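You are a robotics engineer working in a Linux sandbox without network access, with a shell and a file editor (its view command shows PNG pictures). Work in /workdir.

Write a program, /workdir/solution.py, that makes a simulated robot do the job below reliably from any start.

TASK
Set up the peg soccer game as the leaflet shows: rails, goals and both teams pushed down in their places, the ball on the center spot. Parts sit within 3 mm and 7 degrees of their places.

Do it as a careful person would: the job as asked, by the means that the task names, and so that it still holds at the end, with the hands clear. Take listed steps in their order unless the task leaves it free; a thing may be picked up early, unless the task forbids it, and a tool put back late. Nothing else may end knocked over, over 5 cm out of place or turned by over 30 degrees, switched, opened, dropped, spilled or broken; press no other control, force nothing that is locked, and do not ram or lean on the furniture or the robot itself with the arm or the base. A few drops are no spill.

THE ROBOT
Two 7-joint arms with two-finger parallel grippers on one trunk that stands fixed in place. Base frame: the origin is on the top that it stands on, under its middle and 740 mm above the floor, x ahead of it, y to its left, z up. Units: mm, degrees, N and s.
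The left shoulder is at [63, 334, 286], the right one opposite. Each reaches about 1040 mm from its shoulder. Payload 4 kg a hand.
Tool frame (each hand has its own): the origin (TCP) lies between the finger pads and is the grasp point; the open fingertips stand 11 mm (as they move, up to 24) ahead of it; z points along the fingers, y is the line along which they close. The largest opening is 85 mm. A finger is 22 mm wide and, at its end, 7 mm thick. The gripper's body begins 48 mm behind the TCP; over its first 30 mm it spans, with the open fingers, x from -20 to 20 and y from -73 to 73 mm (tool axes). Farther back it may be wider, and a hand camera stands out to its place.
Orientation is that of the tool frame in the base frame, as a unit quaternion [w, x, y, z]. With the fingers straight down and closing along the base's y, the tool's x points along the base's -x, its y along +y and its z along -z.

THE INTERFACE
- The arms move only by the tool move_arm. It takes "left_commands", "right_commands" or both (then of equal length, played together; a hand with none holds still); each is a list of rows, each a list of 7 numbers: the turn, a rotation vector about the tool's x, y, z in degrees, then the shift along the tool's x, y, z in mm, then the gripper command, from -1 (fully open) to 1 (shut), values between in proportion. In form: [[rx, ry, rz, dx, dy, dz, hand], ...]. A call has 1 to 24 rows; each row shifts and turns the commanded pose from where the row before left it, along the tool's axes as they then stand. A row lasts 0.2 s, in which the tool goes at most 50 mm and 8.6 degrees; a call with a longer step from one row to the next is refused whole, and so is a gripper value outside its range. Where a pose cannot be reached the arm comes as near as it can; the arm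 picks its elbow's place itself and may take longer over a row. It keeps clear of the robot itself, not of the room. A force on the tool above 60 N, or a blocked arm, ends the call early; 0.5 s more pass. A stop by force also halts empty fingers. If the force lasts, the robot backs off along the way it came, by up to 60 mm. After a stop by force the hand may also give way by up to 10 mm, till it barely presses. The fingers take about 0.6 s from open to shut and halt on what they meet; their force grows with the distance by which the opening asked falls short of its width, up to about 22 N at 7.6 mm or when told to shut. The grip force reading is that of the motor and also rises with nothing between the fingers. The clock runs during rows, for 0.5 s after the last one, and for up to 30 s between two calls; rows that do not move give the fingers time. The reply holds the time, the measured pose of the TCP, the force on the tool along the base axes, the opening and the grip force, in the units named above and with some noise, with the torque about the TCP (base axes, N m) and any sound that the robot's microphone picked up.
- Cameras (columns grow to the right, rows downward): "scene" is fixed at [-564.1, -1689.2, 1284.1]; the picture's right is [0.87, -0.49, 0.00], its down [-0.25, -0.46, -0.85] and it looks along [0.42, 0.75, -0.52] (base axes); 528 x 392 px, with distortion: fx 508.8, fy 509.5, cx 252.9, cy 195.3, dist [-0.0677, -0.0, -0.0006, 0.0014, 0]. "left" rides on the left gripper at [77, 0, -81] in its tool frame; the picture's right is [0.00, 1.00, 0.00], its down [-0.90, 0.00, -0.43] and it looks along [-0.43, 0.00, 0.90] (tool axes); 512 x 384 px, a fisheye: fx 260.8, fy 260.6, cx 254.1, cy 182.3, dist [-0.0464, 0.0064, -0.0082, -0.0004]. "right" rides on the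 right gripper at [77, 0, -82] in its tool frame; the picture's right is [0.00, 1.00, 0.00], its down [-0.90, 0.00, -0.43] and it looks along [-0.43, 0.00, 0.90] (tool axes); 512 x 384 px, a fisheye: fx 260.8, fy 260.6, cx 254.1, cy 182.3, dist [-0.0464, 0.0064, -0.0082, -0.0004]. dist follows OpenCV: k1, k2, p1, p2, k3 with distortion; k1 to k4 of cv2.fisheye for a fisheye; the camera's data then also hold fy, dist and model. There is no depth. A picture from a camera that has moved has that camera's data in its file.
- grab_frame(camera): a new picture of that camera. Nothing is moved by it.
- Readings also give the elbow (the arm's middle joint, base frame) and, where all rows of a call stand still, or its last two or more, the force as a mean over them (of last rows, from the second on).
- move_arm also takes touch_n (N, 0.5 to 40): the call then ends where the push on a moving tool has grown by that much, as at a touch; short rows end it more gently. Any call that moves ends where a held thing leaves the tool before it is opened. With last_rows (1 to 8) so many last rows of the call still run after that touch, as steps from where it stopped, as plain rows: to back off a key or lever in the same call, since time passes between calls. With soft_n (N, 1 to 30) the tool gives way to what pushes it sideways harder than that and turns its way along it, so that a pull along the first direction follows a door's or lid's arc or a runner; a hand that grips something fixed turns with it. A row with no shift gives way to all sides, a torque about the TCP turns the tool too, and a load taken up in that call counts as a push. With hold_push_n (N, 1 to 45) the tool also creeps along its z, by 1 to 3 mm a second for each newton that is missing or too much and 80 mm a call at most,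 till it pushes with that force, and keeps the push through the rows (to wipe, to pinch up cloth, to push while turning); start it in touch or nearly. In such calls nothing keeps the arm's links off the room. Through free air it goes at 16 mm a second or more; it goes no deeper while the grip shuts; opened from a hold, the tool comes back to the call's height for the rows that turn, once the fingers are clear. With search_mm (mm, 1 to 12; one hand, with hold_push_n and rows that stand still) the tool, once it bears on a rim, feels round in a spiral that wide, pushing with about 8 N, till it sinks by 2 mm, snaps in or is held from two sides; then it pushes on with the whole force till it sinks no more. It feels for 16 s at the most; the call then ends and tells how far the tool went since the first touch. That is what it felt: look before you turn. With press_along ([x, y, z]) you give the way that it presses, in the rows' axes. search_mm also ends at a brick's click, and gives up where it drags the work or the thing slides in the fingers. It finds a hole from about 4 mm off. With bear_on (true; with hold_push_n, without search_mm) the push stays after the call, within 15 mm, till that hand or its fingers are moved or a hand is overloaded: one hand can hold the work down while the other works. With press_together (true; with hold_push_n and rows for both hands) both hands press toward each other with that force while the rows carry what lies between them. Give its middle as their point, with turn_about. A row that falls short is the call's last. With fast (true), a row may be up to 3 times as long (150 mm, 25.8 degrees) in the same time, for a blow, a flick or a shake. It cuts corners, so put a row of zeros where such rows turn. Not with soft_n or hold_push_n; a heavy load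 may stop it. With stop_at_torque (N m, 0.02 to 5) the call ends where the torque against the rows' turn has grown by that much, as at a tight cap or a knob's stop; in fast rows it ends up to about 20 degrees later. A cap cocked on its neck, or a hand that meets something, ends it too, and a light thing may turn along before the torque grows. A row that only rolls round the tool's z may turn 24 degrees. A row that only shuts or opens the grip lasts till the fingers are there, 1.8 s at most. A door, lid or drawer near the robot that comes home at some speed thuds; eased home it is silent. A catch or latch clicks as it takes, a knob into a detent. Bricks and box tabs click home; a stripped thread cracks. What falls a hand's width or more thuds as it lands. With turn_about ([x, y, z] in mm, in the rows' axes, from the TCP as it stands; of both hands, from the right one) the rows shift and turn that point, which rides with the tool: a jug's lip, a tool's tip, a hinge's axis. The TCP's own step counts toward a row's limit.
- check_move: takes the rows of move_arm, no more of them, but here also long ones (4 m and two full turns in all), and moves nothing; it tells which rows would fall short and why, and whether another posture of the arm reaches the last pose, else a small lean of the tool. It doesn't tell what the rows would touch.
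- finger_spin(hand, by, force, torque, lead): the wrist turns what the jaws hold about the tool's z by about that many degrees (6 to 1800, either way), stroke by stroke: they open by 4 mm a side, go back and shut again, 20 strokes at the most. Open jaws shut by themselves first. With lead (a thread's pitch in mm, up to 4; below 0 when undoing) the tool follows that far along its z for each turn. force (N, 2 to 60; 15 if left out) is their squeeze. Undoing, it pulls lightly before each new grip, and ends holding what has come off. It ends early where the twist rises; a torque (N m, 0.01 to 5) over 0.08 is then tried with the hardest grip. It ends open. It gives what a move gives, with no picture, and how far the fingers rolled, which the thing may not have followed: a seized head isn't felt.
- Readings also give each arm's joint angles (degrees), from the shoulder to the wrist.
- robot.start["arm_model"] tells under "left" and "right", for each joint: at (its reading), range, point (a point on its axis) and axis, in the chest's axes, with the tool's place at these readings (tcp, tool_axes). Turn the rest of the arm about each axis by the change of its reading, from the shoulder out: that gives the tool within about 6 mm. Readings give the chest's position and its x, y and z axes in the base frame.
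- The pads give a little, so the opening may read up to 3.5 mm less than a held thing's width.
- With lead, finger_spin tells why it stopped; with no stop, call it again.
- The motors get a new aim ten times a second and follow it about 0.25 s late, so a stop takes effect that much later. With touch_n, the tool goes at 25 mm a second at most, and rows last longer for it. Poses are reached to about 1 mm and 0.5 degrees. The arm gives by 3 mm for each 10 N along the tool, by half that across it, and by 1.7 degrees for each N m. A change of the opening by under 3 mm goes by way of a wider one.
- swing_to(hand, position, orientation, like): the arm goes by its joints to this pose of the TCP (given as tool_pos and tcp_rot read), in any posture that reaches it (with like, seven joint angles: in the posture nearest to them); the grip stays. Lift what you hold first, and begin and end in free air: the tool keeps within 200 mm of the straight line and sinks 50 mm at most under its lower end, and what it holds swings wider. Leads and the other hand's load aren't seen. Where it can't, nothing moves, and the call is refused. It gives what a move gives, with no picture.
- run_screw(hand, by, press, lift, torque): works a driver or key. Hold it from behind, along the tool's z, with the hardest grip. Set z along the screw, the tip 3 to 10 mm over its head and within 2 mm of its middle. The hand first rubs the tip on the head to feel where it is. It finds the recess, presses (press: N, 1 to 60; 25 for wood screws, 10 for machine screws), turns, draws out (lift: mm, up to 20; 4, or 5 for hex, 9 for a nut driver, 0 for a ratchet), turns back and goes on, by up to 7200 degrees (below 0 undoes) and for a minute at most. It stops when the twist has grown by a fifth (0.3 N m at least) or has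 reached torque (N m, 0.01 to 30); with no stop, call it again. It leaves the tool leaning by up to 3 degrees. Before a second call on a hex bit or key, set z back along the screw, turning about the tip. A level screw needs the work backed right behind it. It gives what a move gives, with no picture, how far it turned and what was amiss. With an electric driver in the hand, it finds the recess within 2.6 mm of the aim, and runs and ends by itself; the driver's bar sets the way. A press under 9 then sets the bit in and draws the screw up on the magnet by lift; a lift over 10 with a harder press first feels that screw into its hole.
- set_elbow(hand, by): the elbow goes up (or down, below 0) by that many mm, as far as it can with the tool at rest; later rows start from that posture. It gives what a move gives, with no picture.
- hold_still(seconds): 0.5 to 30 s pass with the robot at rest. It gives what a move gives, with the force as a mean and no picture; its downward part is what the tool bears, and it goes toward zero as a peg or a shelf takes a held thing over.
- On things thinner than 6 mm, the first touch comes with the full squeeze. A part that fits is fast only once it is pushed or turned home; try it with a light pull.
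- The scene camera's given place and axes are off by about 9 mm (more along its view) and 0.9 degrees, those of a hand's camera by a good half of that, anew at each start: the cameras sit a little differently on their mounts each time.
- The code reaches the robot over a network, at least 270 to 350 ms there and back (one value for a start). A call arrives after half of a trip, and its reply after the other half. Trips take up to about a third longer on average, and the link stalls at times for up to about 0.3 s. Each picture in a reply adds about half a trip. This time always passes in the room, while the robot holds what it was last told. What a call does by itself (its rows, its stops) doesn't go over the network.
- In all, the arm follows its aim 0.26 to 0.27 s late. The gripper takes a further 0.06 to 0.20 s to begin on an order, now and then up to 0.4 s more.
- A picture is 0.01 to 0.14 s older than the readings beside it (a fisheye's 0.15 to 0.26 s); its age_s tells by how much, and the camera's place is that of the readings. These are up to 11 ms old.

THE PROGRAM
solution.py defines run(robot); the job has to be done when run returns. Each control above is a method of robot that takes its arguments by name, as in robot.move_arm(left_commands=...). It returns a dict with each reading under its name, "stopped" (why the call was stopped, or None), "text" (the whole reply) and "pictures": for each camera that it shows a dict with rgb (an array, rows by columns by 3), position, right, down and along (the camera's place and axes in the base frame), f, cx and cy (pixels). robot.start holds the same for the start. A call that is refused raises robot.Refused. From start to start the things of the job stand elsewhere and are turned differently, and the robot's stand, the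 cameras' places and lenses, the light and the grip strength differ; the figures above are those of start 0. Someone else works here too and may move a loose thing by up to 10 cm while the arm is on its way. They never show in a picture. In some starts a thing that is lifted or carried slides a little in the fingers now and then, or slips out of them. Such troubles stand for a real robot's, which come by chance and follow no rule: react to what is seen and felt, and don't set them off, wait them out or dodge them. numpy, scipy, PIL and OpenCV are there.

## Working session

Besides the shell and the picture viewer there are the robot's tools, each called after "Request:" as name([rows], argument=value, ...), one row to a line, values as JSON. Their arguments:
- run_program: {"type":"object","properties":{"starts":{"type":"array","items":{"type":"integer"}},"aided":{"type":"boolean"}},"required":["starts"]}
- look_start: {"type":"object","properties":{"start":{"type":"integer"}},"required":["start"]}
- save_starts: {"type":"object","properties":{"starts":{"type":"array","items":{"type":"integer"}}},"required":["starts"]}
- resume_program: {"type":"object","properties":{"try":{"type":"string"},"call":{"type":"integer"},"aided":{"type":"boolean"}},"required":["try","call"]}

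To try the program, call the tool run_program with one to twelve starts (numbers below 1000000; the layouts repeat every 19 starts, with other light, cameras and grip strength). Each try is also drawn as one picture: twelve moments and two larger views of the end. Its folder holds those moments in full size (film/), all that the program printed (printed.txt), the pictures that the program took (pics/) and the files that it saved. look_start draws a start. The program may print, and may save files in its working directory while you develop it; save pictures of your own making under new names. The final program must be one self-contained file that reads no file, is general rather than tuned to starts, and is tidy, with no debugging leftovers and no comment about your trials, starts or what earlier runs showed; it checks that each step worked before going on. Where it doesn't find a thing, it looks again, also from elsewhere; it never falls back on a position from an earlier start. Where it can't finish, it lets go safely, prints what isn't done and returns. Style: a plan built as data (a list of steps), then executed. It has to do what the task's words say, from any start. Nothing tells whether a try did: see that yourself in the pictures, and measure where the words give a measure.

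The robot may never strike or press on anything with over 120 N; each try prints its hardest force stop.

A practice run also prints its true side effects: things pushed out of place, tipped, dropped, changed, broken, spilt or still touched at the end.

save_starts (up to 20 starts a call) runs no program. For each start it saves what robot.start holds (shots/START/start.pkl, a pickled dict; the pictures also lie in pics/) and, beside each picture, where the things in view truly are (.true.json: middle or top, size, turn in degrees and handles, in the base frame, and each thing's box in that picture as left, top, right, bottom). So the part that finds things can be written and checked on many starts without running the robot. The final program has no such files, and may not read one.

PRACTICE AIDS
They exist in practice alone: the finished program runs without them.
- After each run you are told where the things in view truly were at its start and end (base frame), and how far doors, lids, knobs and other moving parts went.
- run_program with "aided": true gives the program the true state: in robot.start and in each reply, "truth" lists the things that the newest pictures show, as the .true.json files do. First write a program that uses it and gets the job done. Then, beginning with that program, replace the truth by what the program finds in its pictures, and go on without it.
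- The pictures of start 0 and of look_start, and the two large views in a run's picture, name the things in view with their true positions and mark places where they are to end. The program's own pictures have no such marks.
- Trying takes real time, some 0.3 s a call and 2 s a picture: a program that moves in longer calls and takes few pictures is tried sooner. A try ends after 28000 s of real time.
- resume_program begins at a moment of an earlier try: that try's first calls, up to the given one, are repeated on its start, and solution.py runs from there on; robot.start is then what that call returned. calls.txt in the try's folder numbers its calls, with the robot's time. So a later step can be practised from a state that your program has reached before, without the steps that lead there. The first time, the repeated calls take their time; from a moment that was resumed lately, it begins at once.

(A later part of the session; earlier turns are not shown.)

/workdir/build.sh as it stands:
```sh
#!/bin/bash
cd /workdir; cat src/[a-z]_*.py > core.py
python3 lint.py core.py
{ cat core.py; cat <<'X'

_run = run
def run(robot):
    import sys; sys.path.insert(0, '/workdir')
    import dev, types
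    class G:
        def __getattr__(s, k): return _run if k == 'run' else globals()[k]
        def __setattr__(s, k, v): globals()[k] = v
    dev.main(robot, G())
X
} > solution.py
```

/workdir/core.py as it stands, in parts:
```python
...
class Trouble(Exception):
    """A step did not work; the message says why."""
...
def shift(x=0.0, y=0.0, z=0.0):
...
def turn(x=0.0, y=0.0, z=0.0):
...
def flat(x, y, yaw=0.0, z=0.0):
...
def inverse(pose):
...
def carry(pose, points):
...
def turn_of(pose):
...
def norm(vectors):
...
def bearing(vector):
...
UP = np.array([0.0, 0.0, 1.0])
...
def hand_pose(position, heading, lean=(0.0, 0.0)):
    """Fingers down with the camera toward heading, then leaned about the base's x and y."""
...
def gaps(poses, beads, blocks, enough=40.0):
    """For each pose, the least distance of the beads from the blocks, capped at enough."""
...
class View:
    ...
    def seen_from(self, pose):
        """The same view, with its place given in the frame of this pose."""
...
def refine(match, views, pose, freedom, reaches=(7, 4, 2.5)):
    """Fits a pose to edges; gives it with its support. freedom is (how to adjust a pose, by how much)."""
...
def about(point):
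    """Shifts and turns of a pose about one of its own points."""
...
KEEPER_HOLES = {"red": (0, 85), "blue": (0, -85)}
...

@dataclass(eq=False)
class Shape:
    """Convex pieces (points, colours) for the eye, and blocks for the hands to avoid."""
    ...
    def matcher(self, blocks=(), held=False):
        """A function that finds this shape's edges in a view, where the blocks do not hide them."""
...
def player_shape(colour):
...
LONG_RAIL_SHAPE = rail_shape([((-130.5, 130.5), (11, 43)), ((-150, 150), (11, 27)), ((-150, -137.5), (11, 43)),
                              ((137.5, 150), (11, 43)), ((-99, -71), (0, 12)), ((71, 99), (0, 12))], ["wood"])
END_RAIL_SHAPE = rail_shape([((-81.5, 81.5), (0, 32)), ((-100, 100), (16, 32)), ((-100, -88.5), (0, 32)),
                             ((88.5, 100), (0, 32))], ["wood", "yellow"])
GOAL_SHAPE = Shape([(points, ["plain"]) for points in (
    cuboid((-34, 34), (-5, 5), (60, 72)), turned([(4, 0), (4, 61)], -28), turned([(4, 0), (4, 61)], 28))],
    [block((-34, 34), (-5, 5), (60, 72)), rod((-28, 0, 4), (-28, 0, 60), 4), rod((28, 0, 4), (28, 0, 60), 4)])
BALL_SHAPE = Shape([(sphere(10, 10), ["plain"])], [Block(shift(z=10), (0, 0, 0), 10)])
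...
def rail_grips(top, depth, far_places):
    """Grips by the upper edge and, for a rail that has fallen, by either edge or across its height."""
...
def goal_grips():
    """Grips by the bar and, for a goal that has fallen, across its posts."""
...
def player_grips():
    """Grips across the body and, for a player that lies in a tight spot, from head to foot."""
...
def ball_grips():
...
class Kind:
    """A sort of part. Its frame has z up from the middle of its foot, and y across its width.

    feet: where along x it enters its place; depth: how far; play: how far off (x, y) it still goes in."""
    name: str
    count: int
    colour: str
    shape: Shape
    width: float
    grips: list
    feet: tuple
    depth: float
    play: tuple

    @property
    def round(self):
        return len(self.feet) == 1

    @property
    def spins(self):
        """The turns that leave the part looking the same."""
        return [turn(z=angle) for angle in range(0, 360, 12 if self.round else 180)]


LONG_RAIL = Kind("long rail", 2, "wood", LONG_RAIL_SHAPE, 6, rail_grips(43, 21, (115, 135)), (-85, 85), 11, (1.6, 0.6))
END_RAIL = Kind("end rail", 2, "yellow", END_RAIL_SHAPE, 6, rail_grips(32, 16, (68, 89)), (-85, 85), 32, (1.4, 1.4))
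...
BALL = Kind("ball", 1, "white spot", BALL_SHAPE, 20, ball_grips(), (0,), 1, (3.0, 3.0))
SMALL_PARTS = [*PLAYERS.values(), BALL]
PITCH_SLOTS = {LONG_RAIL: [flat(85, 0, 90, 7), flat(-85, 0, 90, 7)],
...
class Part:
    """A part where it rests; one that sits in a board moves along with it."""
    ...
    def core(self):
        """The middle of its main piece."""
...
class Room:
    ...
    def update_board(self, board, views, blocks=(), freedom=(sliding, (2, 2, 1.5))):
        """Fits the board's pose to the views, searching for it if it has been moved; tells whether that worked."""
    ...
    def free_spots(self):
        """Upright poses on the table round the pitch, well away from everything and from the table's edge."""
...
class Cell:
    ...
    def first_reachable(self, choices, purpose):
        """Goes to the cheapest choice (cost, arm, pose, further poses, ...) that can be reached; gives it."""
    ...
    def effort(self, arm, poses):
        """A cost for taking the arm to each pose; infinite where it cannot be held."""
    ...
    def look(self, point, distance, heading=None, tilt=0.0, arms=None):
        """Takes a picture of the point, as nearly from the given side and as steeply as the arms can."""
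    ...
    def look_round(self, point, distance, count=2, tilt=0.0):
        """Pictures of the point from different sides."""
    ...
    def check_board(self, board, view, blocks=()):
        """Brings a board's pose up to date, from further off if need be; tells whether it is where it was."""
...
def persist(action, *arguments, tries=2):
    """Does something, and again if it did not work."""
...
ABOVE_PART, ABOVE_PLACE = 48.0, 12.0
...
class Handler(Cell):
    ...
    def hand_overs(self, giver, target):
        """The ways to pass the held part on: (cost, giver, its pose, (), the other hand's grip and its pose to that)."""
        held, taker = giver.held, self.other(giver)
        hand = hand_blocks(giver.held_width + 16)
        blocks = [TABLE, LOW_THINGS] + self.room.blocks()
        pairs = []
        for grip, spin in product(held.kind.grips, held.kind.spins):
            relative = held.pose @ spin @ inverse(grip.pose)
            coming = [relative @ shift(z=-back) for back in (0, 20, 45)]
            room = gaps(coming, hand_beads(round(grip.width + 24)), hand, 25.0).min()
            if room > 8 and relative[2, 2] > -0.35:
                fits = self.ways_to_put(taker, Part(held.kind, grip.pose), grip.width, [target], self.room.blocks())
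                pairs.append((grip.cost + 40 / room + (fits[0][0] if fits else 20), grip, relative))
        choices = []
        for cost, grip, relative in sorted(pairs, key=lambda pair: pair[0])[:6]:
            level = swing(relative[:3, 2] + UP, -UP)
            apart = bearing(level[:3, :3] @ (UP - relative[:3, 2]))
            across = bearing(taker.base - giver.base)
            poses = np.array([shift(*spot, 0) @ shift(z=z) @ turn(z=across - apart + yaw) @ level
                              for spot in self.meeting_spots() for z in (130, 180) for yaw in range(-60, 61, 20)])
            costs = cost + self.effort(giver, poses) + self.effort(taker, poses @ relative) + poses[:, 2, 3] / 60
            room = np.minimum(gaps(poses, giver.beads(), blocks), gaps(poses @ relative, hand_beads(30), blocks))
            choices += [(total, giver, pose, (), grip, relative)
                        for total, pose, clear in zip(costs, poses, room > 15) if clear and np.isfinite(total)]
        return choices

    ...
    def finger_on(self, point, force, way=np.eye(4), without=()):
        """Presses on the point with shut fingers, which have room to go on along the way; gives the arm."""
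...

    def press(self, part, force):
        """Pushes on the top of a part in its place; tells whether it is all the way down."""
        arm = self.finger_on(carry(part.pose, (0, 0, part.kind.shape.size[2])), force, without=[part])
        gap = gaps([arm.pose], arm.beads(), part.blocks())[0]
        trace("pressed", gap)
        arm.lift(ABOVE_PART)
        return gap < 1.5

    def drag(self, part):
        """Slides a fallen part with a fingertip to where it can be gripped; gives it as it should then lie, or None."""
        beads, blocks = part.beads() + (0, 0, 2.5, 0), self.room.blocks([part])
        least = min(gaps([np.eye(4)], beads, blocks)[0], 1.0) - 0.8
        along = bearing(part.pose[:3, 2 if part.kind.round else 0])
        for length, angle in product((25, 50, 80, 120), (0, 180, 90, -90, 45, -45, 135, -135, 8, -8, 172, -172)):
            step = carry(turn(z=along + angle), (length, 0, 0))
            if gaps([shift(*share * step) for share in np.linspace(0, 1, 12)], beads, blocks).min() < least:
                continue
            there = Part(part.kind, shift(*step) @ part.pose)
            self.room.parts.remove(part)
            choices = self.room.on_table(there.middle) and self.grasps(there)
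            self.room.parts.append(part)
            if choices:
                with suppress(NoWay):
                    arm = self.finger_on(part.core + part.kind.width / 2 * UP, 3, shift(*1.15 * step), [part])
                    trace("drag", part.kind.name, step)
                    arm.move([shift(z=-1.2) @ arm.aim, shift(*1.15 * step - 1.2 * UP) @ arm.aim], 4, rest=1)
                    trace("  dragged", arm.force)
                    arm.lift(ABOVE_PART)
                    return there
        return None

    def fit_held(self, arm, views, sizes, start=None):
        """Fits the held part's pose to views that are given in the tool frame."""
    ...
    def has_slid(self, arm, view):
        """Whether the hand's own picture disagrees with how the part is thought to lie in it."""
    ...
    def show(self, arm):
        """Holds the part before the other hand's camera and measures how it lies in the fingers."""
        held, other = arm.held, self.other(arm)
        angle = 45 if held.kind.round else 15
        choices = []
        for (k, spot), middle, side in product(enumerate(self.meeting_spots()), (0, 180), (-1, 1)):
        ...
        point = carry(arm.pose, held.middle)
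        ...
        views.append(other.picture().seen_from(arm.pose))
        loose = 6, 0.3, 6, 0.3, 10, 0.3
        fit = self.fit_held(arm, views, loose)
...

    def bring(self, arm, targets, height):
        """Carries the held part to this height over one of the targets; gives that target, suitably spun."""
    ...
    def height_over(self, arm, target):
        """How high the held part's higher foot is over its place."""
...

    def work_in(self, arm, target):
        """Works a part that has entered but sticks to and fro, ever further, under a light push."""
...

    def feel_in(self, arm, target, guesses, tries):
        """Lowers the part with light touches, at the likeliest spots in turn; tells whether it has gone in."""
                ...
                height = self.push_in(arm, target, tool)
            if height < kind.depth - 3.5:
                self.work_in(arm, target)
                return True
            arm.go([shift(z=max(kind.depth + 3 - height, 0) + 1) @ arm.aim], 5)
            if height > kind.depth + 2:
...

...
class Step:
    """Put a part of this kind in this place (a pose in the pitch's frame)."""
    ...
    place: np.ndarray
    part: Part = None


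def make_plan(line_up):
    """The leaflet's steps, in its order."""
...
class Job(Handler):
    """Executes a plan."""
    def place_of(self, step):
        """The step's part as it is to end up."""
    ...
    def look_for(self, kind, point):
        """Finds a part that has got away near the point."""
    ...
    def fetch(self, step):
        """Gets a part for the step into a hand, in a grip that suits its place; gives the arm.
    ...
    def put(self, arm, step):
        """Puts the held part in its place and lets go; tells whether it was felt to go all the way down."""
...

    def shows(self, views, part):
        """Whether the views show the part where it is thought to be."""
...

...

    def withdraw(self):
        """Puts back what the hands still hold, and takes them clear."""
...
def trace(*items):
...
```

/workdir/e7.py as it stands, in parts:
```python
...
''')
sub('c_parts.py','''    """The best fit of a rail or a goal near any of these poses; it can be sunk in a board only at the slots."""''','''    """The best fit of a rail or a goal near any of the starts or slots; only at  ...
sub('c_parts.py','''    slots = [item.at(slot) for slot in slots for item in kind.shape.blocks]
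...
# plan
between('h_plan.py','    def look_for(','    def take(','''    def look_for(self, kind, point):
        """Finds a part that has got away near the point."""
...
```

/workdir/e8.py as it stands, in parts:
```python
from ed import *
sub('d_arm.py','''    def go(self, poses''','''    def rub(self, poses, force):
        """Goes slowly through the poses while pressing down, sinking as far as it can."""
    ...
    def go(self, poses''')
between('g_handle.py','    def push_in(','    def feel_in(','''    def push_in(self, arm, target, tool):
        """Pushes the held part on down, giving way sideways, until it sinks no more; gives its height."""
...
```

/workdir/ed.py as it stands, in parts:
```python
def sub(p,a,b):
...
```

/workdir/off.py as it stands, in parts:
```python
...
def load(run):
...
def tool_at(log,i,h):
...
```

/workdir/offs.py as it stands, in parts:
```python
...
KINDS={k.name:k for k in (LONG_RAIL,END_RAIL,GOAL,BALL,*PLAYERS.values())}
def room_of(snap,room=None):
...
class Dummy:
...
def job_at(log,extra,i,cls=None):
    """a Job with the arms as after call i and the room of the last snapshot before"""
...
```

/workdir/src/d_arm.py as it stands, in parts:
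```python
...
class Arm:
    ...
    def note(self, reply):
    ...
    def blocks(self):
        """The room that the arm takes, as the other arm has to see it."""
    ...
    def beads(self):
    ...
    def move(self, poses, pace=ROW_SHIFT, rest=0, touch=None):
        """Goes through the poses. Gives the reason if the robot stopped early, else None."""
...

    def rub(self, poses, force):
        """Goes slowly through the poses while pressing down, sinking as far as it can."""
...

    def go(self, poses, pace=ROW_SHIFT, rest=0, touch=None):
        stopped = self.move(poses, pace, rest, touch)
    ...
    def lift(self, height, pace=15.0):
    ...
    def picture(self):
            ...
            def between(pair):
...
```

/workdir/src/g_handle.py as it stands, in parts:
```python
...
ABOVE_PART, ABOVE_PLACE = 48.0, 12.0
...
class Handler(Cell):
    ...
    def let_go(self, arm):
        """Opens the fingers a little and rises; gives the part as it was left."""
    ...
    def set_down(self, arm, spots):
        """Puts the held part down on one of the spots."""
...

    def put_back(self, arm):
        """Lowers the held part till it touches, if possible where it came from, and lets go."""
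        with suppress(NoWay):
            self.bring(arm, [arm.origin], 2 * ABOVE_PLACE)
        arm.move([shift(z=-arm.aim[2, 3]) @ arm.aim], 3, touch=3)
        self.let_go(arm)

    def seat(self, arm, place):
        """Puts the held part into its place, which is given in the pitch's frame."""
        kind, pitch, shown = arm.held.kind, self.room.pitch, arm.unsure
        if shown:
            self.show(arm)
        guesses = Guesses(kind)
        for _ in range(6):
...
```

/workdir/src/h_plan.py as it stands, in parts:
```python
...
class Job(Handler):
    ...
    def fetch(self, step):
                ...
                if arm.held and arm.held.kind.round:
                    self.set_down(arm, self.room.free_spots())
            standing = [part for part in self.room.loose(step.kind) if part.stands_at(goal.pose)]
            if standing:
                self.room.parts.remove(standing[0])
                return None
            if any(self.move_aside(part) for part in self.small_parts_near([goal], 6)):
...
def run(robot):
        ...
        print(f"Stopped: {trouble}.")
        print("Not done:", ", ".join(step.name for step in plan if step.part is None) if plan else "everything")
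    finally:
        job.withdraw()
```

```bash
cd /workdir && grep -m1 "=== step" runs/016_start{2,6,9,16,18}/trace.txt; grep -h -A12 "step end rail" runs/01[456]_*/trace.txt | grep "touch" | sed 's/.*touch //' | awk '{printf "%d ", $1}'; echo
cat > exp.py <<'E'
import sys; sys.path.insert(0,'/workdir')
def run(robot):
    import offs, core, numpy as np
    from offs import load,job_at,Part,END_RAIL,LONG_RAIL,PITCH_SLOTS,shift,inverse,flat,norm,Step,ABOVE_PLACE,bearing,trace
    views,extra,log=load('/workdir/runs/016_start13')
    j=job_at(log,extra,65); j.robot=robot
    for a in j.arms: a.robot=robot; a.note(robot.start); a.aim=a.pose
    j.active=j.arms[1]
    core.TRACE['file']=open('trace.txt','w')
    for p in PITCH_SLOTS[LONG_RAIL]: core.persist(j.do,Step('l',LONG_RAIL,p))
    step=Step('e',END_RAIL,PITCH_SLOTS[END_RAIL][0]); pitch=j.room.pitch
    arm=j.fetch(step); j.show(arm)
    for off in eval(open('/workdir/exp.txt').read()):
        spun=inverse(pitch.pose)@j.bring(arm,[pitch.pose@step.place],32+ABOVE_PLACE)
        view=arm.picture(); j.check_board(pitch,view,[i.at(arm.pose) for i in arm.held.blocks()]); j.has_slid(arm,view)
        target=pitch.pose@spun; tool=target@flat(*off)@inverse(arm.held.pose)
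        arm.go([shift(z=35)@tool],5,rest=2)
        arm.move([shift(z=34)@tool,shift(z=9)@tool],1.3,touch=4)
        h=j.height_over(arm,target); r=inverse(target)@arm.pose@arm.held.pose
        trace('OFF',off,'h',h,r[:2,3],bearing(r[:3,0]),arm.force@target[:3,:3],arm.torque@target[:3,:3])
        if 12<h<20: j.work_in(arm,target); h=j.height_over(arm,target)
        for k in range(2):
            arm.go([shift(z=(38-h)/2)@arm.aim],2,rest=3); trace('  up',arm.force)
E
cp exp.py solution.py
```

```text
runs/016_start2/trace.txt:[65 t140 c63] === step long rail at the far side
runs/016_start6/trace.txt:[65 t145 c54] === step long rail at the far side
runs/016_start9/trace.txt:[64 t134 c38] === step long rail at the far side
runs/016_start16/trace.txt:[58 t117 c59] === step long rail at the far side
runs/016_start18/trace.txt:[58 t113 c56] === step long rail at the far side
0 13 0 -1 2 0 10 0 -1 12 13 0 -1 -1 -1 4 4 4 33 33 33 33 33 33 13 0 -1 0 0 1 0 11 0 2 0 5 0 14 0 13 0 7 2 -3 -3 14 7 6 
```

Request:
resume_program(try="016_start13", call=65)

```text
start 13: the program ran to its end; ended at 448 s after 151 calls; force stops 0; side effects: end rail1 is still touched; picture: runs/020_start13/film.png
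truly, at the start (base frame, mm): long rail middle [378.0, 295.0, 27.0], turned -1.0 degrees; end rail middle [376.0, 227.0, 20.0], turned -1.0 degrees; white goal middle [290.0, -259.0, 40.0], turned -90.0 degrees; red peg player middle [203.0, -31.0, 27.0], turned -85.0 degrees; red peg player middle [152.0, -274.0, 27.0], turned 28.0 degrees; red peg player middle [545.0, -261.0, 27.0], turned 16.0 degrees; red peg player middle [296.0, -336.0, 27.0], turned -140.0 degrees; long rail middle [378.0, 329.0, 27.0], turned -1.0 degrees; end rail middle [377.0, 261.0, 20.0], turned -1.0 degrees; white goal middle [290.0, -211.0, 40.0], turned -90.0 degrees; blue peg player middle [406.0, -349.0, 27.0], turned 75.0 degrees; blue peg player middle [166.0, 23.0, 27.0], turned 74.0 degrees; blue peg player middle [91.0, -115.0, 27.0], turned 17.0 degrees; blue peg player middle [229.0, 6.0, 27.0], turned -151.0 degrees; white wooden ball middle [152.0, -207.0, 10.0], turned 59.0 degrees; peg soccer leaflet middle [629.0, -5.0, 133.0], turned -90.0 degrees
truly, at the end (base frame, mm): long rail middle [450.0, -5.0, 29.0], turned 90.0 degrees; end rail middle [368.0, 129.0, 74.0], turned 0.0 degrees; white goal middle [290.0, -259.0, 40.0], turned -90.0 degrees; red peg player middle [203.0, -31.0, 27.0], turned -85.0 degrees; red peg player middle [152.0, -274.0, 27.0], turned 28.0 degrees; red peg player middle [545.0, -261.0, 27.0], turned 16.0 degrees; red peg player middle [296.0, -336.0, 27.0], turned -140.0 degrees; long rail middle [280.0, -5.0, 29.0], turned -90.0 degrees; end rail middle [377.0, 263.0, 20.0], turned 1.0 degrees; white goal middle [290.0, -211.0, 40.0], turned -90.0 degrees; blue peg player middle [406.0, -349.0, 27.0], turned 75.0 degrees; blue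 peg player middle [166.0, 23.0, 27.0], turned 74.0 degrees; blue peg player middle [91.0, -115.0, 27.0], turned 17.0 degrees; blue peg player middle [229.0, 6.0, 27.0], turned -151.0 degrees; white wooden ball middle [152.0, -207.0, 10.0], turned 59.0 degrees; soccer pitch middle [366.0, -5.0, 9.0], turned -90.0 degrees
```

```bash
cd /workdir && grep -v "board" runs/020_start13/trace.txt | sed 's/  */ /g' | cut -c1-150
```

```text
 pick long rail left [377.19 295.72 51.49] (-0.75 [-0. 0.]) 0.00 6
 closed 6.40 [-0.3 -0.39 0.38] [ 0.16 -0.89 -1.11]
 shown 0.86 283 [0.19 0.82 0.11] [ 0.55 -0.1 0.38]
 own view 0.98 40 0.34 [ 0.04 -0.17 0.03]
 touch -0.18 [-0.45 0.04] -0.09 [0.61 0.69 0.6 ] [ 0.09 -0.05 0.03]
 push -0.08 [ 0.9 -0.11 0.9 ] [ 0. 0.11 -0.04]
 in place long rail 1 0.82 112 0.26
 pick long rail left [377.74 329.41 51.49] (-0.18 [-0. 0.]) 0.00 6
 closed 6.30 [-0.2 0. 0.1] [0.38 0.06 0.29]
 shown 0.85 287 [ 0.45 0.85 -6.28] [0.57 0.06 0.5 ]
 own view 0.93 42 0.67 [-0.1 -0.47 -0.05]
 touch 5.32 [-0.17 0.49] -0.11 [-0.4 0.4 -1.4] [0.01 0.03 0.01]
 push 5.32 [ 0.8 -0.31 0.3 ] [0. 0.04 0.05]
 push 5.22 [ 0.9 -0.31 0.1 ] [ 0.02 -0.1 -0. ]
 worked 5.04 [-0.49 0.61 2.7 ] [0.15 0.41 5.02]
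 worked 4.92 [0.11 1.4 2.9 ] [0.32 0.43 4.82]
 worked 4.82 [-0.2 0. 7.5] [-0.08 0.39 4.72]
 worked 4.76 [-1.6 0.12 13.2 ] [0.08 0.58 4.62]
 finger on left [ 0.01 0.06 -0.7 ] [0. 0.7 0.5]
 pressed -0.73
 in place long rail 1 0.78 81 0.41
 pick end rail left [378.42 228.46 44.49] (0.45 [-0. -0.]) 0.00 6
 closed 6.10 [ 0.07 -0.19 -0.11] [-0.39 -0.4 -0.21]
 shown 0.82 337 [ 0.39 0.98 -5.14] [0.97 0.16 0.35]
 own view 0.97 76 0.73 [ 0.08 -0.3 0.15]
 OFF (2.20 0 0) h 23.82 [1.61 0.72] -0.24 [ 0.41 0.5 -0.6 ] [-0.01 0. -0. ]
 up [-0.18 -0.15 -0.21]
 up [ 0.16 -0.28 -0.03]
 own view 0.99 77 0.70 [ 0.07 -0.28 0.15]
 OFF (0 2.20 0) h 11.17 [0.11 1.61] 0.19 [0.21 0.5 0.2 ] [-0.02 0.02 -0.01]
 up [-0.15 -0.19 0.17]
 up [-0.07 0. -0.18]
 own view 0.99 77 0.71 [ 0.1 -0.28 0.17]
 OFF (-2.50 0 0) h 25.95 [-2.13 0.82] -0.26 [-0. -0.2 0.2] [ 0. 0.02 -0.01]
 up [-0.2 0.15 0.23]
 up [ 0.1 0. -0.08]
 own view 0.99 77 0.73 [ 0.15 -0.24 0.19]
 OFF (0 -2.50 0) h 14.54 [ 0.21 -3.19] 0.23 [-0.61 -0.69 -0.2 ] [ 0.02 -0. 0. ]
 worked 14.53 [ 0.1 -0. 2.4] [ 0.31 -3.49 14.45]
 worked 14.53 [-0.42 -1.8 5.6 ] [ 0.71 -3.72 14.45]
 worked 14.43 [-1.69 0.92 10.2 ] [ 1.01 -3.61 14.35]
 worked 14.44 [-0.08 1.5 10.6 ] [ 0.99 -4.2 14.35]
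 up [-0.17 0.25 0.04]
 up [-0.28 0.07 -0.08]
 own view 0.97 76 0.68 [ 0.03 -0.3 0.13]
 OFF (0 1.10 0.75) h 11.24 [-0.52 1.47] 0.44 [-0.4 0.3 0.1] [0.04 0.02 0. ]
 up [-0.04 0.3 -0.03]
 up [0.38 0.09 0.1 ]
 own view 0.97 76 0.73 [ 0.07 -0.3 0.15]
 OFF (3.20 0 0) h 25.45 [3.39 1.57] -0.12 [ 0.01 0.9 -0.2 ] [ 0.01 -0. 0.01]
 up [-0.03 0.06 -0.03]
 up [0.03 0.16 0.09]
```

```bash
cd /workdir && cat > t9.py <<'E'
import re,glob,numpy as np
np.set_printoptions(precision=2,suppress=True,linewidth=200)
num=lambda s:[float(x) for x in re.findall(r'-?\d+\.?\d*(?:e-?\d+)?',s)]
rows=[]
for f in sorted(glob.glob('runs/01[2-6]_*/trace.txt')):
    sh=None;kind=None;n=0;hand=None;tot=np.zeros(6)
    for l in open(f):
        b=l.split(']',1)[1].strip()
        if b.startswith('pick'):
            kind=' '.join(b.split()[1:3]); hand='left' if 'left' in b else 'right'; sh=None;n=0;tot=np.zeros(6); fall=num(b)[-2]>=9
        if b.startswith('hand over'): tot=np.zeros(6); hand={'left':'right','right':'left'}[hand]
        if b.startswith('shown'): v=num(b); tot=tot+v[2:8]; sh=tot
        if b.startswith('touch') and sh is not None and 'rail' in kind:
            v=num(b); ok=v[0]<(7.5 if 'long' in kind else 12)
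            rows.append((f[5:16],kind,hand,n,ok,*sh,*v[:7])); n+=1
for kind in ('long rail','end rail'):
    R=[r for r in rows if r[1]==kind]
    A=np.array([r[3:] for r in R],float)
    ok=A[:,1]>0
    print(kind,len(A),'first-try ok',(ok&(A[:,0]==0)).sum(),'of',(A[:,0]==0).sum())
    print(' shown mean',A[A[:,0]==0,2:8].mean(0),'sd',A[A[:,0]==0,2:8].std(0))
    S=A[ok]
    for name,a,b in (('x',2,9),('y',3,10),('yaw',7,11)):
        print(' ',name,'corr',np.corrcoef(S[:,a],S[:,b])[0,1].round(2),'slope',np.polyfit(S[:,a],S[:,b],1),'sd reached',S[:,b].std().round(2))
    for r in R:
        if not r[4]: print('   miss',r[0],r[2],r[3],'shown',np.array(r[5:11]),'h',r[11],'at',np.array(r[12:15]))
E
python3 t9.py
```

```text
Traceback (most recent call last):
  File "/workdir/t9.py", line 8, in <module>
    b=l.split(']',1)[1].strip()
      ~~~~~~~~~~~~~~^^^
IndexError: list index out of range
```

```bash
cd /workdir && sed -i "s/b=l.split(']',1)\[1\].strip()/b=l.split(']',1)[-1].strip()/" t9.py && python3 t9.py
```

```text
long rail 79 first-try ok 49 of 66
 shown mean [ 0.26 -0.03 -1.61 -0.05 -0.19  0.18] sd [2.71 0.43 4.05 0.51 1.53 0.27]
  x corr 0.41 slope [ 0.11 -0.01] sd reached 0.76
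  y corr 0.5 slope [0.44 0.02] sd reached 0.4
  yaw corr 0.23 slope [ 0.11 -0.  ] sd reached 0.13
   miss 012_start13 left 0 shown [-0.97 -0.17 -0.28 -0.05 -0.27  0.74] h 8.36 at [ 0.14 -0.39 -0.06]
   miss 012_start3/ left 0 shown [-0.71 -0.21  0.22 -0.62 -0.59  0.47] h 8.89 at [-0.84 -0.25  0.21]
   miss 014_start16 right 0 shown [-0.86  0.08 -0.07  0.26  0.03  0.25] h 8.24 at [ 0.02 -0.03  0.06]
   miss 014_start2/ right 0 shown [-0.89 -0.09 -0.22 -0.71  0.07 -0.21] h 9.25 at [ 0.82  0.25 -0.18]
   miss 014_start4/ right 0 shown [-1.18 -0.67 -1.47 -0.63 -0.01  0.14] h 9.58 at [0.71 0.59 0.18]
   miss 014_start7/ left 0 shown [-0.43 -0.38 -0.07 -0.44 -0.08 -0.09] h 8.64 at [-1.29  0.47  0.21]
   miss 014_start8/ right 0 shown [-0.27 -0.6  -0.09 -0.45  0.31  0.45] h 11.19 at [-0.49  1.36 -0.28]
   miss 015_start0/ right 0 shown [ 0.37  0.22  0.27  0.56 -0.11  0.08] h 8.99 at [-0.59  0.19  0.27]
   miss 015_start10 right 0 shown [-0.62  0.11 -0.94  0.24 -0.05  0.33] h 26.42 at [ 0.19 -0.24  0.03]
   miss 015_start3/ left 0 shown [ 0.08  0.28  0.19  0.62 -0.24  0.16] h 10.83 at [-1.73 -0.53  0.19]
   miss 015_start3/ left 0 shown [-0.19  0.26  0.31  0.49 -0.23  0.07] h 12.39 at [ 0.57 -0.04  0.17]
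   miss 015_start3/ left 1 shown [-0.19  0.26  0.31  0.49 -0.23  0.07] h 12.15 at [-0.16  0.26 -0.23]
   miss 015_start3/ left 2 shown [-0.19  0.26  0.31  0.49 -0.23  0.07] h 12.25 at [ 0.54 -0.34 -0.23]
   miss 015_start3/ left 3 shown [-0.19  0.26  0.31  0.49 -0.23  0.07] h 12.27 at [-0.29  0.5   0.01]
   miss 015_start3/ left 4 shown [-0.19  0.26  0.31  0.49 -0.23  0.07] h 12.35 at [-0.06 -0.27  0.01]
   miss 015_start3/ left 5 shown [-0.19  0.26  0.31  0.49 -0.23  0.07] h 12.15 at [-0.26 -0.54  0.01]
   miss 015_start5/ right 0 shown [ 1.23 -0.21  0.3   0.02  0.69  0.74] h 9.74 at [ 0.93 -0.38  0.09]
   miss 016_start11 left 0 shown [-0.27  0.49  0.11  0.88 -0.27 -0.17] h 8.53 at [-0.26  0.34  0.15]
   miss 016_start13 left 0 shown [ 0.1   0.84 -0.61  0.53 -0.14  0.33] h 10.43 at [-0.55 -0.72 -0.13]
   miss 016_start18 right 0 shown [ 0.86 -0.27 -1.03 -0.14  0.63 -0.45] h 8.78 at [-0.43 -0.22  0.06]
   miss 016_start2/ right 0 shown [ 1.21 -0.4  -0.09 -0.42  0.12 -0.15] h 8.13 at [0.44 0.41 0.09]
   miss 016_start9/ right 0 shown [ 0.44  0.74 -0.05  0.67  0.07  0.02] h 10.8 at [ 0.56 -0.82  0.34]
end rail 97 first-try ok 43 of 51
 shown mean [-0.02  0.09 -1.54  0.06 -0.04  0.02] sd [0.51 0.42 1.53 0.67 0.75 0.25]
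  x corr 0.27 slope [ 0.12 -0.16] sd reached 0.7
  y corr -0.12 slope [-0.21 -0.06] sd reached 0.63
  yaw corr 0.3 slope [ 0.2  -0.01] sd reached 0.15
   miss 013_start3/ left 5 shown [-0.36  0.3  -1.21 -0.26 -1.27  0.24] h 14.73 at [ 0.51  0.48 -0.29]
   miss 014_start1/ right 0 shown [ 0.5  -0.06 -0.74  0.41 -1.1  -0.14] h 13.51 at [-0.35 -0.85 -0.16]
   miss 014_start18 right 0 shown [-0.39 -0.48 -2.16 -0.7  -0.15  0.14] h 12.94 at [-0.81  0.39 -0.09]
   miss 014_start18 right 1 shown [-0.39 -0.48 -2.16 -0.7  -0.15  0.14] h 13.53 at [ 0.62  0.34 -0.21]
   miss 014_start18 right 3 shown [-0.39 -0.48 -2.16 -0.7  -0.15  0.14] h 13.1 at [ 0.71  0.06 -0.21]
   miss 014_start5/ right 0 shown [-0.1   0.75 -0.18  1.01 -0.3   0.11] h 33.67 at [-0.8  -0.67 -0.25]
   miss 014_start5/ right 1 shown [-0.1   0.75 -0.18  1.01 -0.3   0.11] h 33.92 at [0.18 0.01 0.2 ]
   miss 014_start5/ right 2 shown [-0.1   0.75 -0.18  1.01 -0.3   0.11] h 33.59 at [-0.6   0.02 -0.26]
   miss 014_start5/ right 3 shown [-0.1   0.75 -0.18  1.01 -0.3   0.11] h 33.98 at [ 1.11  0.4  -0.37]
   miss 014_start5/ right 4 shown [-0.1   0.75 -0.18  1.01 -0.3   0.11] h 33.62 at [-0.62  1.17  0.2 ]
   miss 014_start5/ right 5 shown [-0.1   0.75 -0.18  1.01 -0.3   0.11] h 33.72 at [ 0.79  0.08 -0.14]
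   miss 014_start7/ left 0 shown [-0.59 -0.32 -0.65 -0.69  0.07 -0.22] h 13.18 at [-1.23 -0.04 -0.1 ]
   miss 016_start1/ left 0 shown [ 0.03  0.29 -0.42  0.26 -0.09  0.  ] h 31.32 at [ 0.51 -0.42  0.11]
   miss 016_start1/ left 1 shown [ 0.03  0.29 -0.42  0.26 -0.09  0.  ] h 31.22 at [-0.29 -0.12 -0.01]
   miss 016_start1/ left 2 shown [ 0.03  0.29 -0.42  0.26 -0.09  0.  ] h 16.16 at [ 0.12  0.88 -0.  ]
   miss 016_start13 left 0 shown [ 0.43  0.98 -4.88  1.28 -0.09  0.24] h 14.6 at [-0.63 -0.26  0.11]
   miss 016_start16 right 0 shown [-0.04  0.4  -1.8   0.48  1.66  0.22] h 13.61 at [-0.2   1.64 -0.11]
   miss 016_start6/ left 0 shown [ 0.49  0.87 -0.9   1.28 -0.3  -0.05] h 14.3 at [ 0.2   0.07 -0.05]
```

```bash
cd /workdir && cat > t10.py <<'E'
import sys,re
from offs import *
num=lambda s:[float(x) for x in re.findall(r'-?\d+\.?\d*(?:e-?\d+)?',s)]
for run in sys.argv[1:]:
    views,extra,log=load('runs/'+run); L=open(f'runs/{run}/trace.txt').read().split('\n')
    for k,l in enumerate(L):
        if '] pick' in l:
            b=l.split('] ',1)[1]; kind=KINDS.get(' '.join(b.split()[1:3])); hand='left' if 'left' in b else 'right'; fresh=num(b)[-2]==0 and kind in (LONG_RAIL,END_RAIL)
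        if '] shown' in l and fresh:
            fresh=False; i=int(l[1:].split()[0]); vs=[v for v in views if v.index<=i][-3:]
            vs=[v.seen_from(tool_at(log,v.index,hand)) for v in vs]
            j=job_at(log,extra,i); arm=j.arms[hand=='right']; out=[]
            for sizes in ((6,.3,6,.3,10,.3),(6,.3,6,.03,10,.3),(6,.05,6,.03,10,.3)):
                best=None
                for sp in kind.spins[:1]:
                    arm.held=Part(kind,kind.grips[0].pose@sp); f=j.fit_held(arm,vs,sizes)
                    s=inverse(arm.held.pose)@f.pose
                out.append(f'{f.share:.2f} {s[:3,3]} {turn_of(s)}')
            t=[x.split('touch')[1][:26] for x in L[k:k+14] if 'touch' in x][:2]
            print(run[4:],kind.name[:4],hand[0],' | '.join(out).replace('  ',' '),t)
E
python3 t10.py 016_start13 016_start6 016_start9 016_start1 016_start2 016_start16 016_start11 2>&1 | sed 's/  */ /g'
```

```text
start13 long l 0.86 [-0.32 0.8 -0.89] [0.48 0.12 0.36] | 0.85 [-0.28 0.68 -0.89] [0.01 0.11 0.38] | 0.85 [ 0.15 0.1 -0.37] [0.02 0.44 0.78] [' 10.43 [-0.55 -0.72] -0.13', ' -0.52 [-0.1 0.61] -0.21']
start13 long l 0.85 [ 0.7 0.84 -6.17] [0.64 0.17 0.47] | 0.85 [ 0.72 0.71 -6.22] [0.01 0.18 0.49] | 0.85 [ 1.25 0.1 -5.65] [0.02 0.52 0.89] [' 5.67 [ 0.78 -0.31] 0.02 [']
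start13 end l 0.82 [-0.03 0.94 -4.73] [ 1.28 -0.11 0.33] | 0.80 [ 0. 0.64 -4.71] [ 0.02 -0.21 0.32] | 0.75 [ 0.05 0.09 -4.26] [ 0.02 -0.18 0.38] [' 14.60 [-0.63 -0.26] 0.11 ']
start13 end l 0.85 [ 0.04 0.91 -0.96] [1.1 0.17 0.32] | 0.80 [-0.02 0.76 -1.05] [ 0.02 -0.12 0.07] | 0.80 [ 0.13 0.1 -0.51] [0.02 0.22 0.49] [' -0.60 [ 0.11 -1.08] -0.07', ' 10.30 [0.98 0.33] -0.27 [']
start6 long l 0.80 [0.73 0.79 0.03] [ 1.04 -0.18 0.34] | 0.80 [0.65 0.24 0.13] [ 0.01 -0.23 0.27] | 0.80 [0.87 0.03 0.23] [ 0.01 -0.13 0.49] [' 5.03 [0.2 0.63] -0.04 [ ']
start6 long l 0.82 [ 0.49 0.73 -0.39] [ 0.87 -0.04 0.31] | 0.81 [ 0.52 0.36 -0.36] [ 0.01 -0.03 0.33] | 0.82 [ 0.73 0.03 -0.21] [0.01 0.07 0.53] [' -0.12 [-0.28 0.49] -0.03']
start6 end l 0.85 [-0.02 0.82 -0.57] [ 1.29 -0.04 -0.02] | 0.83 [-0.06 0.16 -0.32] [ 0.01 -0.27 -0.22] | 0.83 [ 0.03 0.02 -0.22] [ 0.01 -0.16 -0.1 ] [' 14.30 [0.2 0.07] -0.05 [']
start9 long r 0.86 [-1.17 0.73 0.13] [0.72 0.23 0.07] | 0.88 [-1.08 0.35 -0.02] [ 0.01 0.3 -0.02] | 0.87 [-1.16 0.04 -0.28] [0.01 0.25 0.05] [' 10.80 [ 0.56 -0.82] 0.34 ', ' -0.07 [1.36 0.12] 0.02 [0']
start9 end l 0.87 [ 0.89 -0.1 -0.06] [-0.29 -0.36 -0.23] | 0.86 [ 0.88 0.04 -0.09] [-0.01 -0.39 -0.26] | 0.87 [ 0.88 0.01 -0.08] [-0.01 -0.36 -0.23] [' 7.66 [1.06 0.77] -0.04 [ ']
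start9 end r 0.73 [-0.24 -0.62 -3.76] [-0.64 0.41 -0.18] | 0.73 [-0.23 -0.3 -3.78] [-0. 0.38 -0.14] | 0.73 [-0.21 -0.06 -3.61] [-0. 0.53 -0.36] [' 6.91 [-0.39 -0.44] -0.21 ', ' 10.35 [ 0.5 -0.39] -0.05']
start1 long r 0.93 [ 2.02 -0.32 -0.19] [-0.51 0.43 0.53] | 0.93 [ 2.1 0.02 -0.32] [-0.01 0.46 0.58] | 0.93 [ 1.96 -0.02 -0.29] [-0.01 0.38 0.48] [' 0.27 [ 0.43 -0.46] 0.02 [']
start1 long r 0.89 [ 1.51 -0.2 -4.41] [-0.63 0.35 0.57] | 0.88 [ 1.57 0.16 -4.53] [-0.01 0.38 0.6 ] | 0.87 [ 1.62 0.01 -4.4 ] [-0.01 0.47 0.72] [' -0.63 [ 0.72 -0.15] 0.01 ']
start1 end r 0.73 [-0.16 -0.41 -2.92] [-0.74 0.6 -0.05] | 0.73 [-0.21 -0.22 -3.05] [-0.01 0.5 0.12] | 0.73 [-0.12 -0.01 -2.93] [-0.01 0.57 -0.04] []
start1 end l 0.86 [1.26 0.62 0.23] [ 0.98 -0.59 -0.26] | 0.86 [1.13 0.37 0.22] [ 0.01 -0.74 -0.44] | 0.84 [1.33 0.03 0.45] [ 0.02 -0.55 -0.23] [' 0.76 [ 0.21 -0.01] 0.04 [']
start2 long r 0.93 [ 1.63 -0.43 -0.07] [-0.41 0.19 -0.1 ] | 0.93 [ 1.6 -0.27 -0.1 ] [-0.02 0.19 -0.1 ] | 0.93 [ 1.47 -0.08 -0.24] [-0.02 0.08 -0.24] [' 0.03 [0.81 0.29] 0.02 [-0']
start2 long r 0.94 [ 1.61 -0.4 1.41] [-0.42 0.01 -0.15] | 0.95 [ 1.65 -0.24 1.38] [-0.01 0.03 -0.13] | 0.94 [ 1.52 -0.05 1.23] [-0.02 -0.09 -0.26] [' 8.13 [0.44 0.41] 0.09 [ 1']
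start2 end r 0.70 [ 1.87 -0.22 -5.48] [ 0.43 0.13 -0.17] | 0.71 [ 1.82 -0.39 -5.53] [ 0.01 0.13 -0.18] | 0.70 [ 1.76 -0.09 -5.71] [ 0.01 -0.06 -0.42] [' -3.21 [ 0.05 -0.65] 0.04 ']
start2 end r 0.70 [ 1.37 -0.17 -3.17] [ 0.45 -0.03 -0.22] | 0.70 [ 1.34 -0.34 -3.21] [ 0.01 -0.03 -0.22] | 0.70 [ 1.27 -0.1 -3.37] [ 0.01 -0.15 -0.4 ] [' -3.71 [ 0.84 -0.56] -0.00', ' 0.16 [0.3 0.57] 0.12 [-0']
start16 long r 0.94 [ 0.52 0.06 -0.58] [ 0.47 0.13 -0.09] | 0.94 [ 0.5 -0.18 -0.65] [ 0.01 0.18 -0.15] | 0.93 [ 0.62 -0.01 -0.51] [ 0.01 0.25 -0.22] [' 0.51 [ 0.47 -0.33] -0.00 ']
start16 long r 0.90 [ 1.71 -0.39 -0.35] [-0.51 -0.04 0.23] | 0.89 [ 1.79 -0.13 -0.42] [-0.01 0. 0.29] | 0.89 [ 1.67 -0.03 -0.5 ] [-0.01 -0.07 0.2 ] [' 0.27 [0.12 0.33] 0.03 [ 0']
start16 end r 0.71 [ 2.21 0.65 -3.14] [ 0.87 -0. 0.2 ] | 0.71 [ 2.2 0.21 -3.1 ] [ 0.01 -0.14 0.13] | 0.60 [ 2.49 0.04 -1.88] [ 0.01 -1.08 0.22] [' 13.61 [-0.2 1.64] -0.11']
start16 end r 0.71 [ 0.78 0.44 -3.54] [ 0.39 -1.35 0.14] | 0.70 [ 0.77 0.16 -3.39] [ 0. -1.4 0.12] | 0.70 [ 0.77 0.02 -3.29] [ 0. -1.31 0.23] [' 0.35 [-0.33 0.18] -0.12 ']
start11 long l 0.89 [0.75 0.39 0.29] [ 0.73 -0.38 -0.12] | 0.87 [0.87 0.2 0.28] [ 0.01 -0.34 -0.06] | 0.86 [1.02 0.03 0.44] [ 0.01 -0.25 0.05] [' -0.27 [ 0.03 -0.08] -0.03']
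start11 long l 0.88 [ 0.34 0.49 -0.11] [ 0.9 -0.4 -0.18] | 0.86 [ 0.46 0.29 -0.19] [ 0.01 -0.34 -0.1 ] | 0.86 [0.66 0.05 0.02] [ 0.01 -0.18 0.08] [' 8.53 [-0.26 0.34] 0.15 [']
start11 end l 0.83 [0.37 0.43 0.05] [ 0.52 -0.06 -0.12] | 0.84 [0.41 0.28 0.08] [ 0.02 -0.07 -0.08] | 0.83 [0.48 0.08 0.25] [0.02 0.05 0.09] [' 5.08 [0.1 0.61] -0.13 [0']
start11 end l 0.86 [ 0.48 0.39 -0.21] [ 0.51 -0.47 -0.14] | 0.86 [ 0.51 0.21 -0.14] [ 0.02 -0.44 -0.05] | 0.85 [ 0.52 0.08 -0.03] [ 0.02 -0.37 0.03] [' -0.22 [ 0.68 -0.12] 0.01 ']
```

```bash
cd /workdir && grep -h "pressed" runs/01[3-6]_*/trace.txt | awk '{printf "%s ", $NF}'; echo
cat > e9.py <<'E'
from ed import *
between('d_arm.py','    def rub(self','    def go(self','')
between('g_handle.py','    def work_in(self','    def feel_in(self','')
sub('g_handle.py','''            if height < kind.depth - 3.5:
                self.work_in(arm, target)
                return True
''','''            if height < min(kind.rims) - 3.5:
                return True
''')
sub('g_handle.py','loose = 6, 0.3, 6, 0.3, 10, 0.3','loose = 6, 0.3, 6, 0.03, 10, 0.3')
sub('g_handle.py','if room > 8 and relative[2, 2] > -0.35:','if room > 8 and relative[2, 2] > -0.55:')
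between('g_handle.py','    def press(self','    def drag(self','''    def push_home(self, part):
        """Pushes on the top of a part in its place; gives by how much it is felt to stand too high."""
        gap = 0.0
        with suppress(NoWay):
            for force in () if part.kind is BALL else (8, 16):
                arm = self.finger_on(carry(part.pose, (0, 0, part.kind.shape.size[2])), force, without=[part])
                gap = gaps([arm.pose], arm.beads(), part.blocks())[0]
                trace("pressed", gap)
                arm.lift(ABOVE_PART)
                if gap < 1.5:
                    break
        return gap

''')
sub('c_parts.py','''    feet: where along x it enters its place; depth: how far; play: how far off (x, y) it still goes in."""''',
'''    feet: where along x it enters its place; rims: at what heights over that place it can catch;
    play: how far off (x, y) it still goes in."""''')
sub('c_parts.py','''    depth: float
    play: tuple
''','''    rims: tuple
    play: tuple

    @property
    def depth(self):
        return max(self.rims)
''')
between('c_parts.py','LONG_RAIL = Kind','SMALL_PARTS =','''LONG_RAIL = Kind("long rail", 2, "wood", LONG_RAIL_SHAPE, 6, rail_grips(43, 21, (115, 135)), (-85, 85), (11,), (1.6, 0.6))
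END_RAIL = Kind("end rail", 2, "yellow", END_RAIL_SHAPE, 6, rail_grips(32, 16, (68, 89)), (-85, 85), (32, 15), (1.4, 1.2))
GOAL = Kind("goal", 2, "plain", GOAL_SHAPE, 10, goal_grips(), (-28, 28), (12,), (1.0, 1.0))
PLAYERS = {team: Kind(team + " player", 4, team, player_shape(team), 18, player_grips(), (0,), (11,), (1.1, 1.1))
           for team in KEEPER_HOLES}
BALL = Kind("ball", 1, "white spot", BALL_SHAPE, 20, ball_grips(), (0,), (1,), (3.0, 3.0))
''')
between('h_plan.py','    def shows(self','    def withdraw(self','''    def rise_of(self, views, part):
        """How far over its place the views show the part; infinite if they do not show it there."""
        kind = part.kind
        match = kind.shape.matcher(self.room.blocks([part]))
        fit = refine(match, views, part.pose, (sliding, (2, 2, 1)), (4, 2.5))
        feet = [(x, 0, 0) for x in kind.feet]
        for left, right in product(np.arange(0, kind.depth, 8), repeat=2):
            if left + right and (left == right or not kind.round and kind is not GOAL):
                start = part.pose @ shift(z=(left + right) / 2) @ turn(y=np.degrees((left - right) / (np.ptp(kind.feet) + 1)))
                raised = refine(match, views, start, (about((0, 0, 0)), (1, 1, 4, 0.2, 2, 0.5)), (4, 2.5))
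                if raised.share > fit.share + 0.08:
                    fit = raised
        offsets = carry(inverse(part.pose) @ fit.pose, feet)
        trace("in place", kind.name, len(views), fit.share, fit.hits, offsets.mean(0))
        return offsets[:, 2].max() if fit.share > 0.3 and norm(offsets.mean(0)[:2]) < TOLERANCE else np.inf

    def inspect(self, part):
        """Looks at a part in its place from several sides; gives how far over that place it is."""
        views = self.look_round(part.middle, 170 + 0.3 * part.kind.shape.size[0], 3, 15)
        self.room.update_board(self.room.pitch, views)
        return self.rise_of(views, part)

    def reopen(self, step):
        part, step.part = step.part, None
        self.room.parts.remove(part)
        self.look_for(part.kind, part.middle)
        raise Trouble(f"the {step.name} is not in its place")

    def confirm(self, step, views):
        """Checks that the step's part is down in its place, and opens the step again if it is not."""
        rise = self.rise_of(views, step.part)
        if rise > TOLERANCE:
            rise = self.inspect(step.part)
        if TOLERANCE < rise < np.inf:
            self.push_home(step.part)
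            rise = self.inspect(step.part)
        if rise > TOLERANCE:
            self.reopen(step)

    def do(self, step):
        try:
            arm = self.fetch(step)
            home = arm and self.put(arm, step)
        except Lost as lost:
            self.look_for(lost.kind, lost.point)
            raise
        step.part = self.place_of(step)
        self.room.parts.append(step.part)
        if not home and self.push_home(step.part) > TOLERANCE:
            self.reopen(step)
        view = arm.picture() if home else self.look(step.part.middle, 200)
        self.room.update_board(self.room.pitch, [view])
        self.confirm(step, [view])

    def review(self, plan):
        """Looks at the whole game from all sides, and opens the steps again whose parts are out of place."""
        views = self.look_round(carry(self.room.pitch.pose, (0, 0, 30)), 250, 4, 10)
        self.room.update_board(self.room.pitch, views)
        for step in plan:
            if step.part:
                with suppress(Trouble):
                    self.confirm(step, views)

    def execute(self, plan):
        """Does the first open step till none is left. What is done is reviewed after any trouble, and at the end."""
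        while not all(step.part for step in plan):
            step = next(step for step in plan if not step.part)
            step.tries += 1
            if step.tries > MOST_TRIES:
                raise Trouble(f"the {step.name} cannot be set")
            trace("=== step", step.name)
            try:
                self.do(step)
            except Trouble as trouble:
                trace("trouble:", trouble)
                if any(step.part for step in plan):
                    with suppress(Trouble):
                        self.review(plan)
            if all(step.part for step in plan):
                self.review(plan)

''')
sub('h_plan.py','''@dataclass(eq=False)
class Step:''','''TOLERANCE = 2.5
MOST_TRIES = 9


@dataclass(eq=False)
class Step:''')
sub('h_plan.py','''    part: Part = None

''','''    part: Part = None
    tries: int = 0

''')
E
python3 e9.py && ./build.sh
cat > t11.py <<'E'
import sys,re,time
from offs import *
import core
for run in sys.argv[1:]:
    views,extra,log=load('runs/'+run)
    j=Job(Dummy(log[0][2])); room=j.room; P=extra['pitch']
    if 'snaps' in extra: room_of(extra['snaps'][-1],room)
    room.pitch.pose=P
    plan=make_plan({'red':[(0,85),(48,60),(-48,20),(0,-40)],'blue':[(0,-85),(48,-20),(-48,-60),(0,40)]})
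    if run<'014' or run>'015': plan=plan[:6]
    room.parts=[j.place_of(s) for s in plan]
    out=[]; core.trace=lambda *a: out.append(f'{a[3]:.2f}')
    t=time.time(); r=[j.rise_of(views[-4:],p) for p in room.parts]
    print(run,' '.join(f'{x:.1f}({o})' for x,o in zip(r,out)),f'{time.time()-t:.0f}s')
E
python3 t11.py 016_start{1,13,2,6,9,16,18}
```

```text
26.29 26.09 -0.72 15.20 15.30 -0.66 8.78 8.88 
attr? other T 627
016_start1 0.0(0.77) 0.0(0.79) 16.7(0.81) 0.0(0.80) 0.0(0.84) 0.0(0.90) 6s
016_start13 0.0(0.82) 0.6(0.87) 13.2(0.74) 0.0(0.82) 0.0(0.91) 0.0(0.90) 6s
016_start2 1.5(0.89) 1.6(0.82) 0.0(0.79) 0.0(0.70) 0.0(0.82) 0.0(0.94) 6s
016_start6 0.0(0.85) 1.3(0.94) 0.0(0.65) 0.0(0.70) 0.0(0.94) 0.0(0.89) 6s
016_start9 0.0(0.89) 0.0(0.83) 0.0(0.71) 0.0(0.82) 0.0(0.84) 0.0(0.94) 5s
016_start16 0.0(0.83) 1.2(0.88) 0.0(0.82) 0.0(0.88) 0.0(0.88) 0.0(0.93) 5s
016_start18 1.3(0.76) 1.0(0.95) 0.0(0.67) 0.0(0.65) 0.0(0.95) 0.0(0.94) 5s
```

```bash
cd /workdir && cat > e10.py <<'E'
from ed import *
between('g_handle.py','    def put_back(self','    def seat(self','''    def put_back(self, arm):
        """Lowers the held part till it touches, where it came from or else on a free spot; gives it as it was left."""
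        try:
            self.bring(arm, [arm.origin], 2 * ABOVE_PLACE)
        except NoWay:
            poses = np.array([hand_pose(spot[:3, 3] + 150 * UP, heading)
                              for spot in self.room.free_spots() for heading in range(0, 360, 90)])
            choices = [(cost, arm, pose, ()) for cost, pose in zip(self.effort(arm, poses), poses) if cost < np.inf]
            self.first_reachable(choices, f"to put the {arm.held.kind.name} back")
        arm.move([shift(z=-arm.aim[2, 3]) @ arm.aim], 3, touch=3)
        return self.let_go(arm)

''')
sub('h_plan.py','''                    self.set_down(arm, self.room.free_spots())
''','''                    self.set_down(arm, self.room.free_spots())
                elif arm.held and arm.held.kind is not step.kind:
                    part = self.put_back(arm)
                    self.look_for(part.kind, part.middle)
''')
sub('h_plan.py','''        print("Not done:", ", ".join(step.name for step in plan if step.part is None) if plan else "everything")
''','''        left = [step.name for step in plan if not step.part] if plan else ["everything"]
        print("Not done:", ", ".join(left) or "the last check")
''')
E
python3 e10.py && echo "dict()" > inject.txt && ./build.sh && cat lint.py
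```

```text
attr? other T 627
import ast,sys,builtins,re
src=open(sys.argv[1]).read(); t=ast.parse(src)
import symtable
top=symtable.symtable(src,'x','exec'); G={s.get_name() for s in top.get_symbols() if s.is_assigned() or s.is_imported() or s.is_namespace()}|set(dir(builtins))
def walk(tb):
    for s in tb.get_symbols():
        if s.is_global() and s.is_referenced() and s.get_name() not in G: print('undefined',s.get_name(),'in',tb.get_name())
    for c in tb.get_children(): walk(c)
walk(top)
words=re.findall(r'\w+',src)
from collections import Counter
C=Counter(words)
for n in ast.walk(t):
    if isinstance(n,(ast.FunctionDef,ast.ClassDef)) and C[n.name]<2 and not n.name.startswith('__') and n.name!='run': print('unused',n.name)
for n in G-set(dir(builtins)):
    if C[n]<2 and n!='run': print('unused global',n)
defs={n.name for n in ast.walk(t) if isinstance(n,ast.FunctionDef)}|{n.attr for n in ast.walk(t) if isinstance(n,ast.Attribute) and isinstance(n.ctx,ast.Store)}|{n.target.id for n in ast.walk(t) if isinstance(n,ast.AnnAssign)}
for n in ast.walk(t):
    if isinstance(n,ast.Attribute) and n.attr not in defs:
        b=ast.unparse(n.value)
        if b.split('.')[-1] in('self','arm','room','part','kind','held','step','giver','taker','other','view','goal','grip','fit','job') and n.attr not in('shape','sum','max','min'): print('attr?',b,n.attr,n.lineno)
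```

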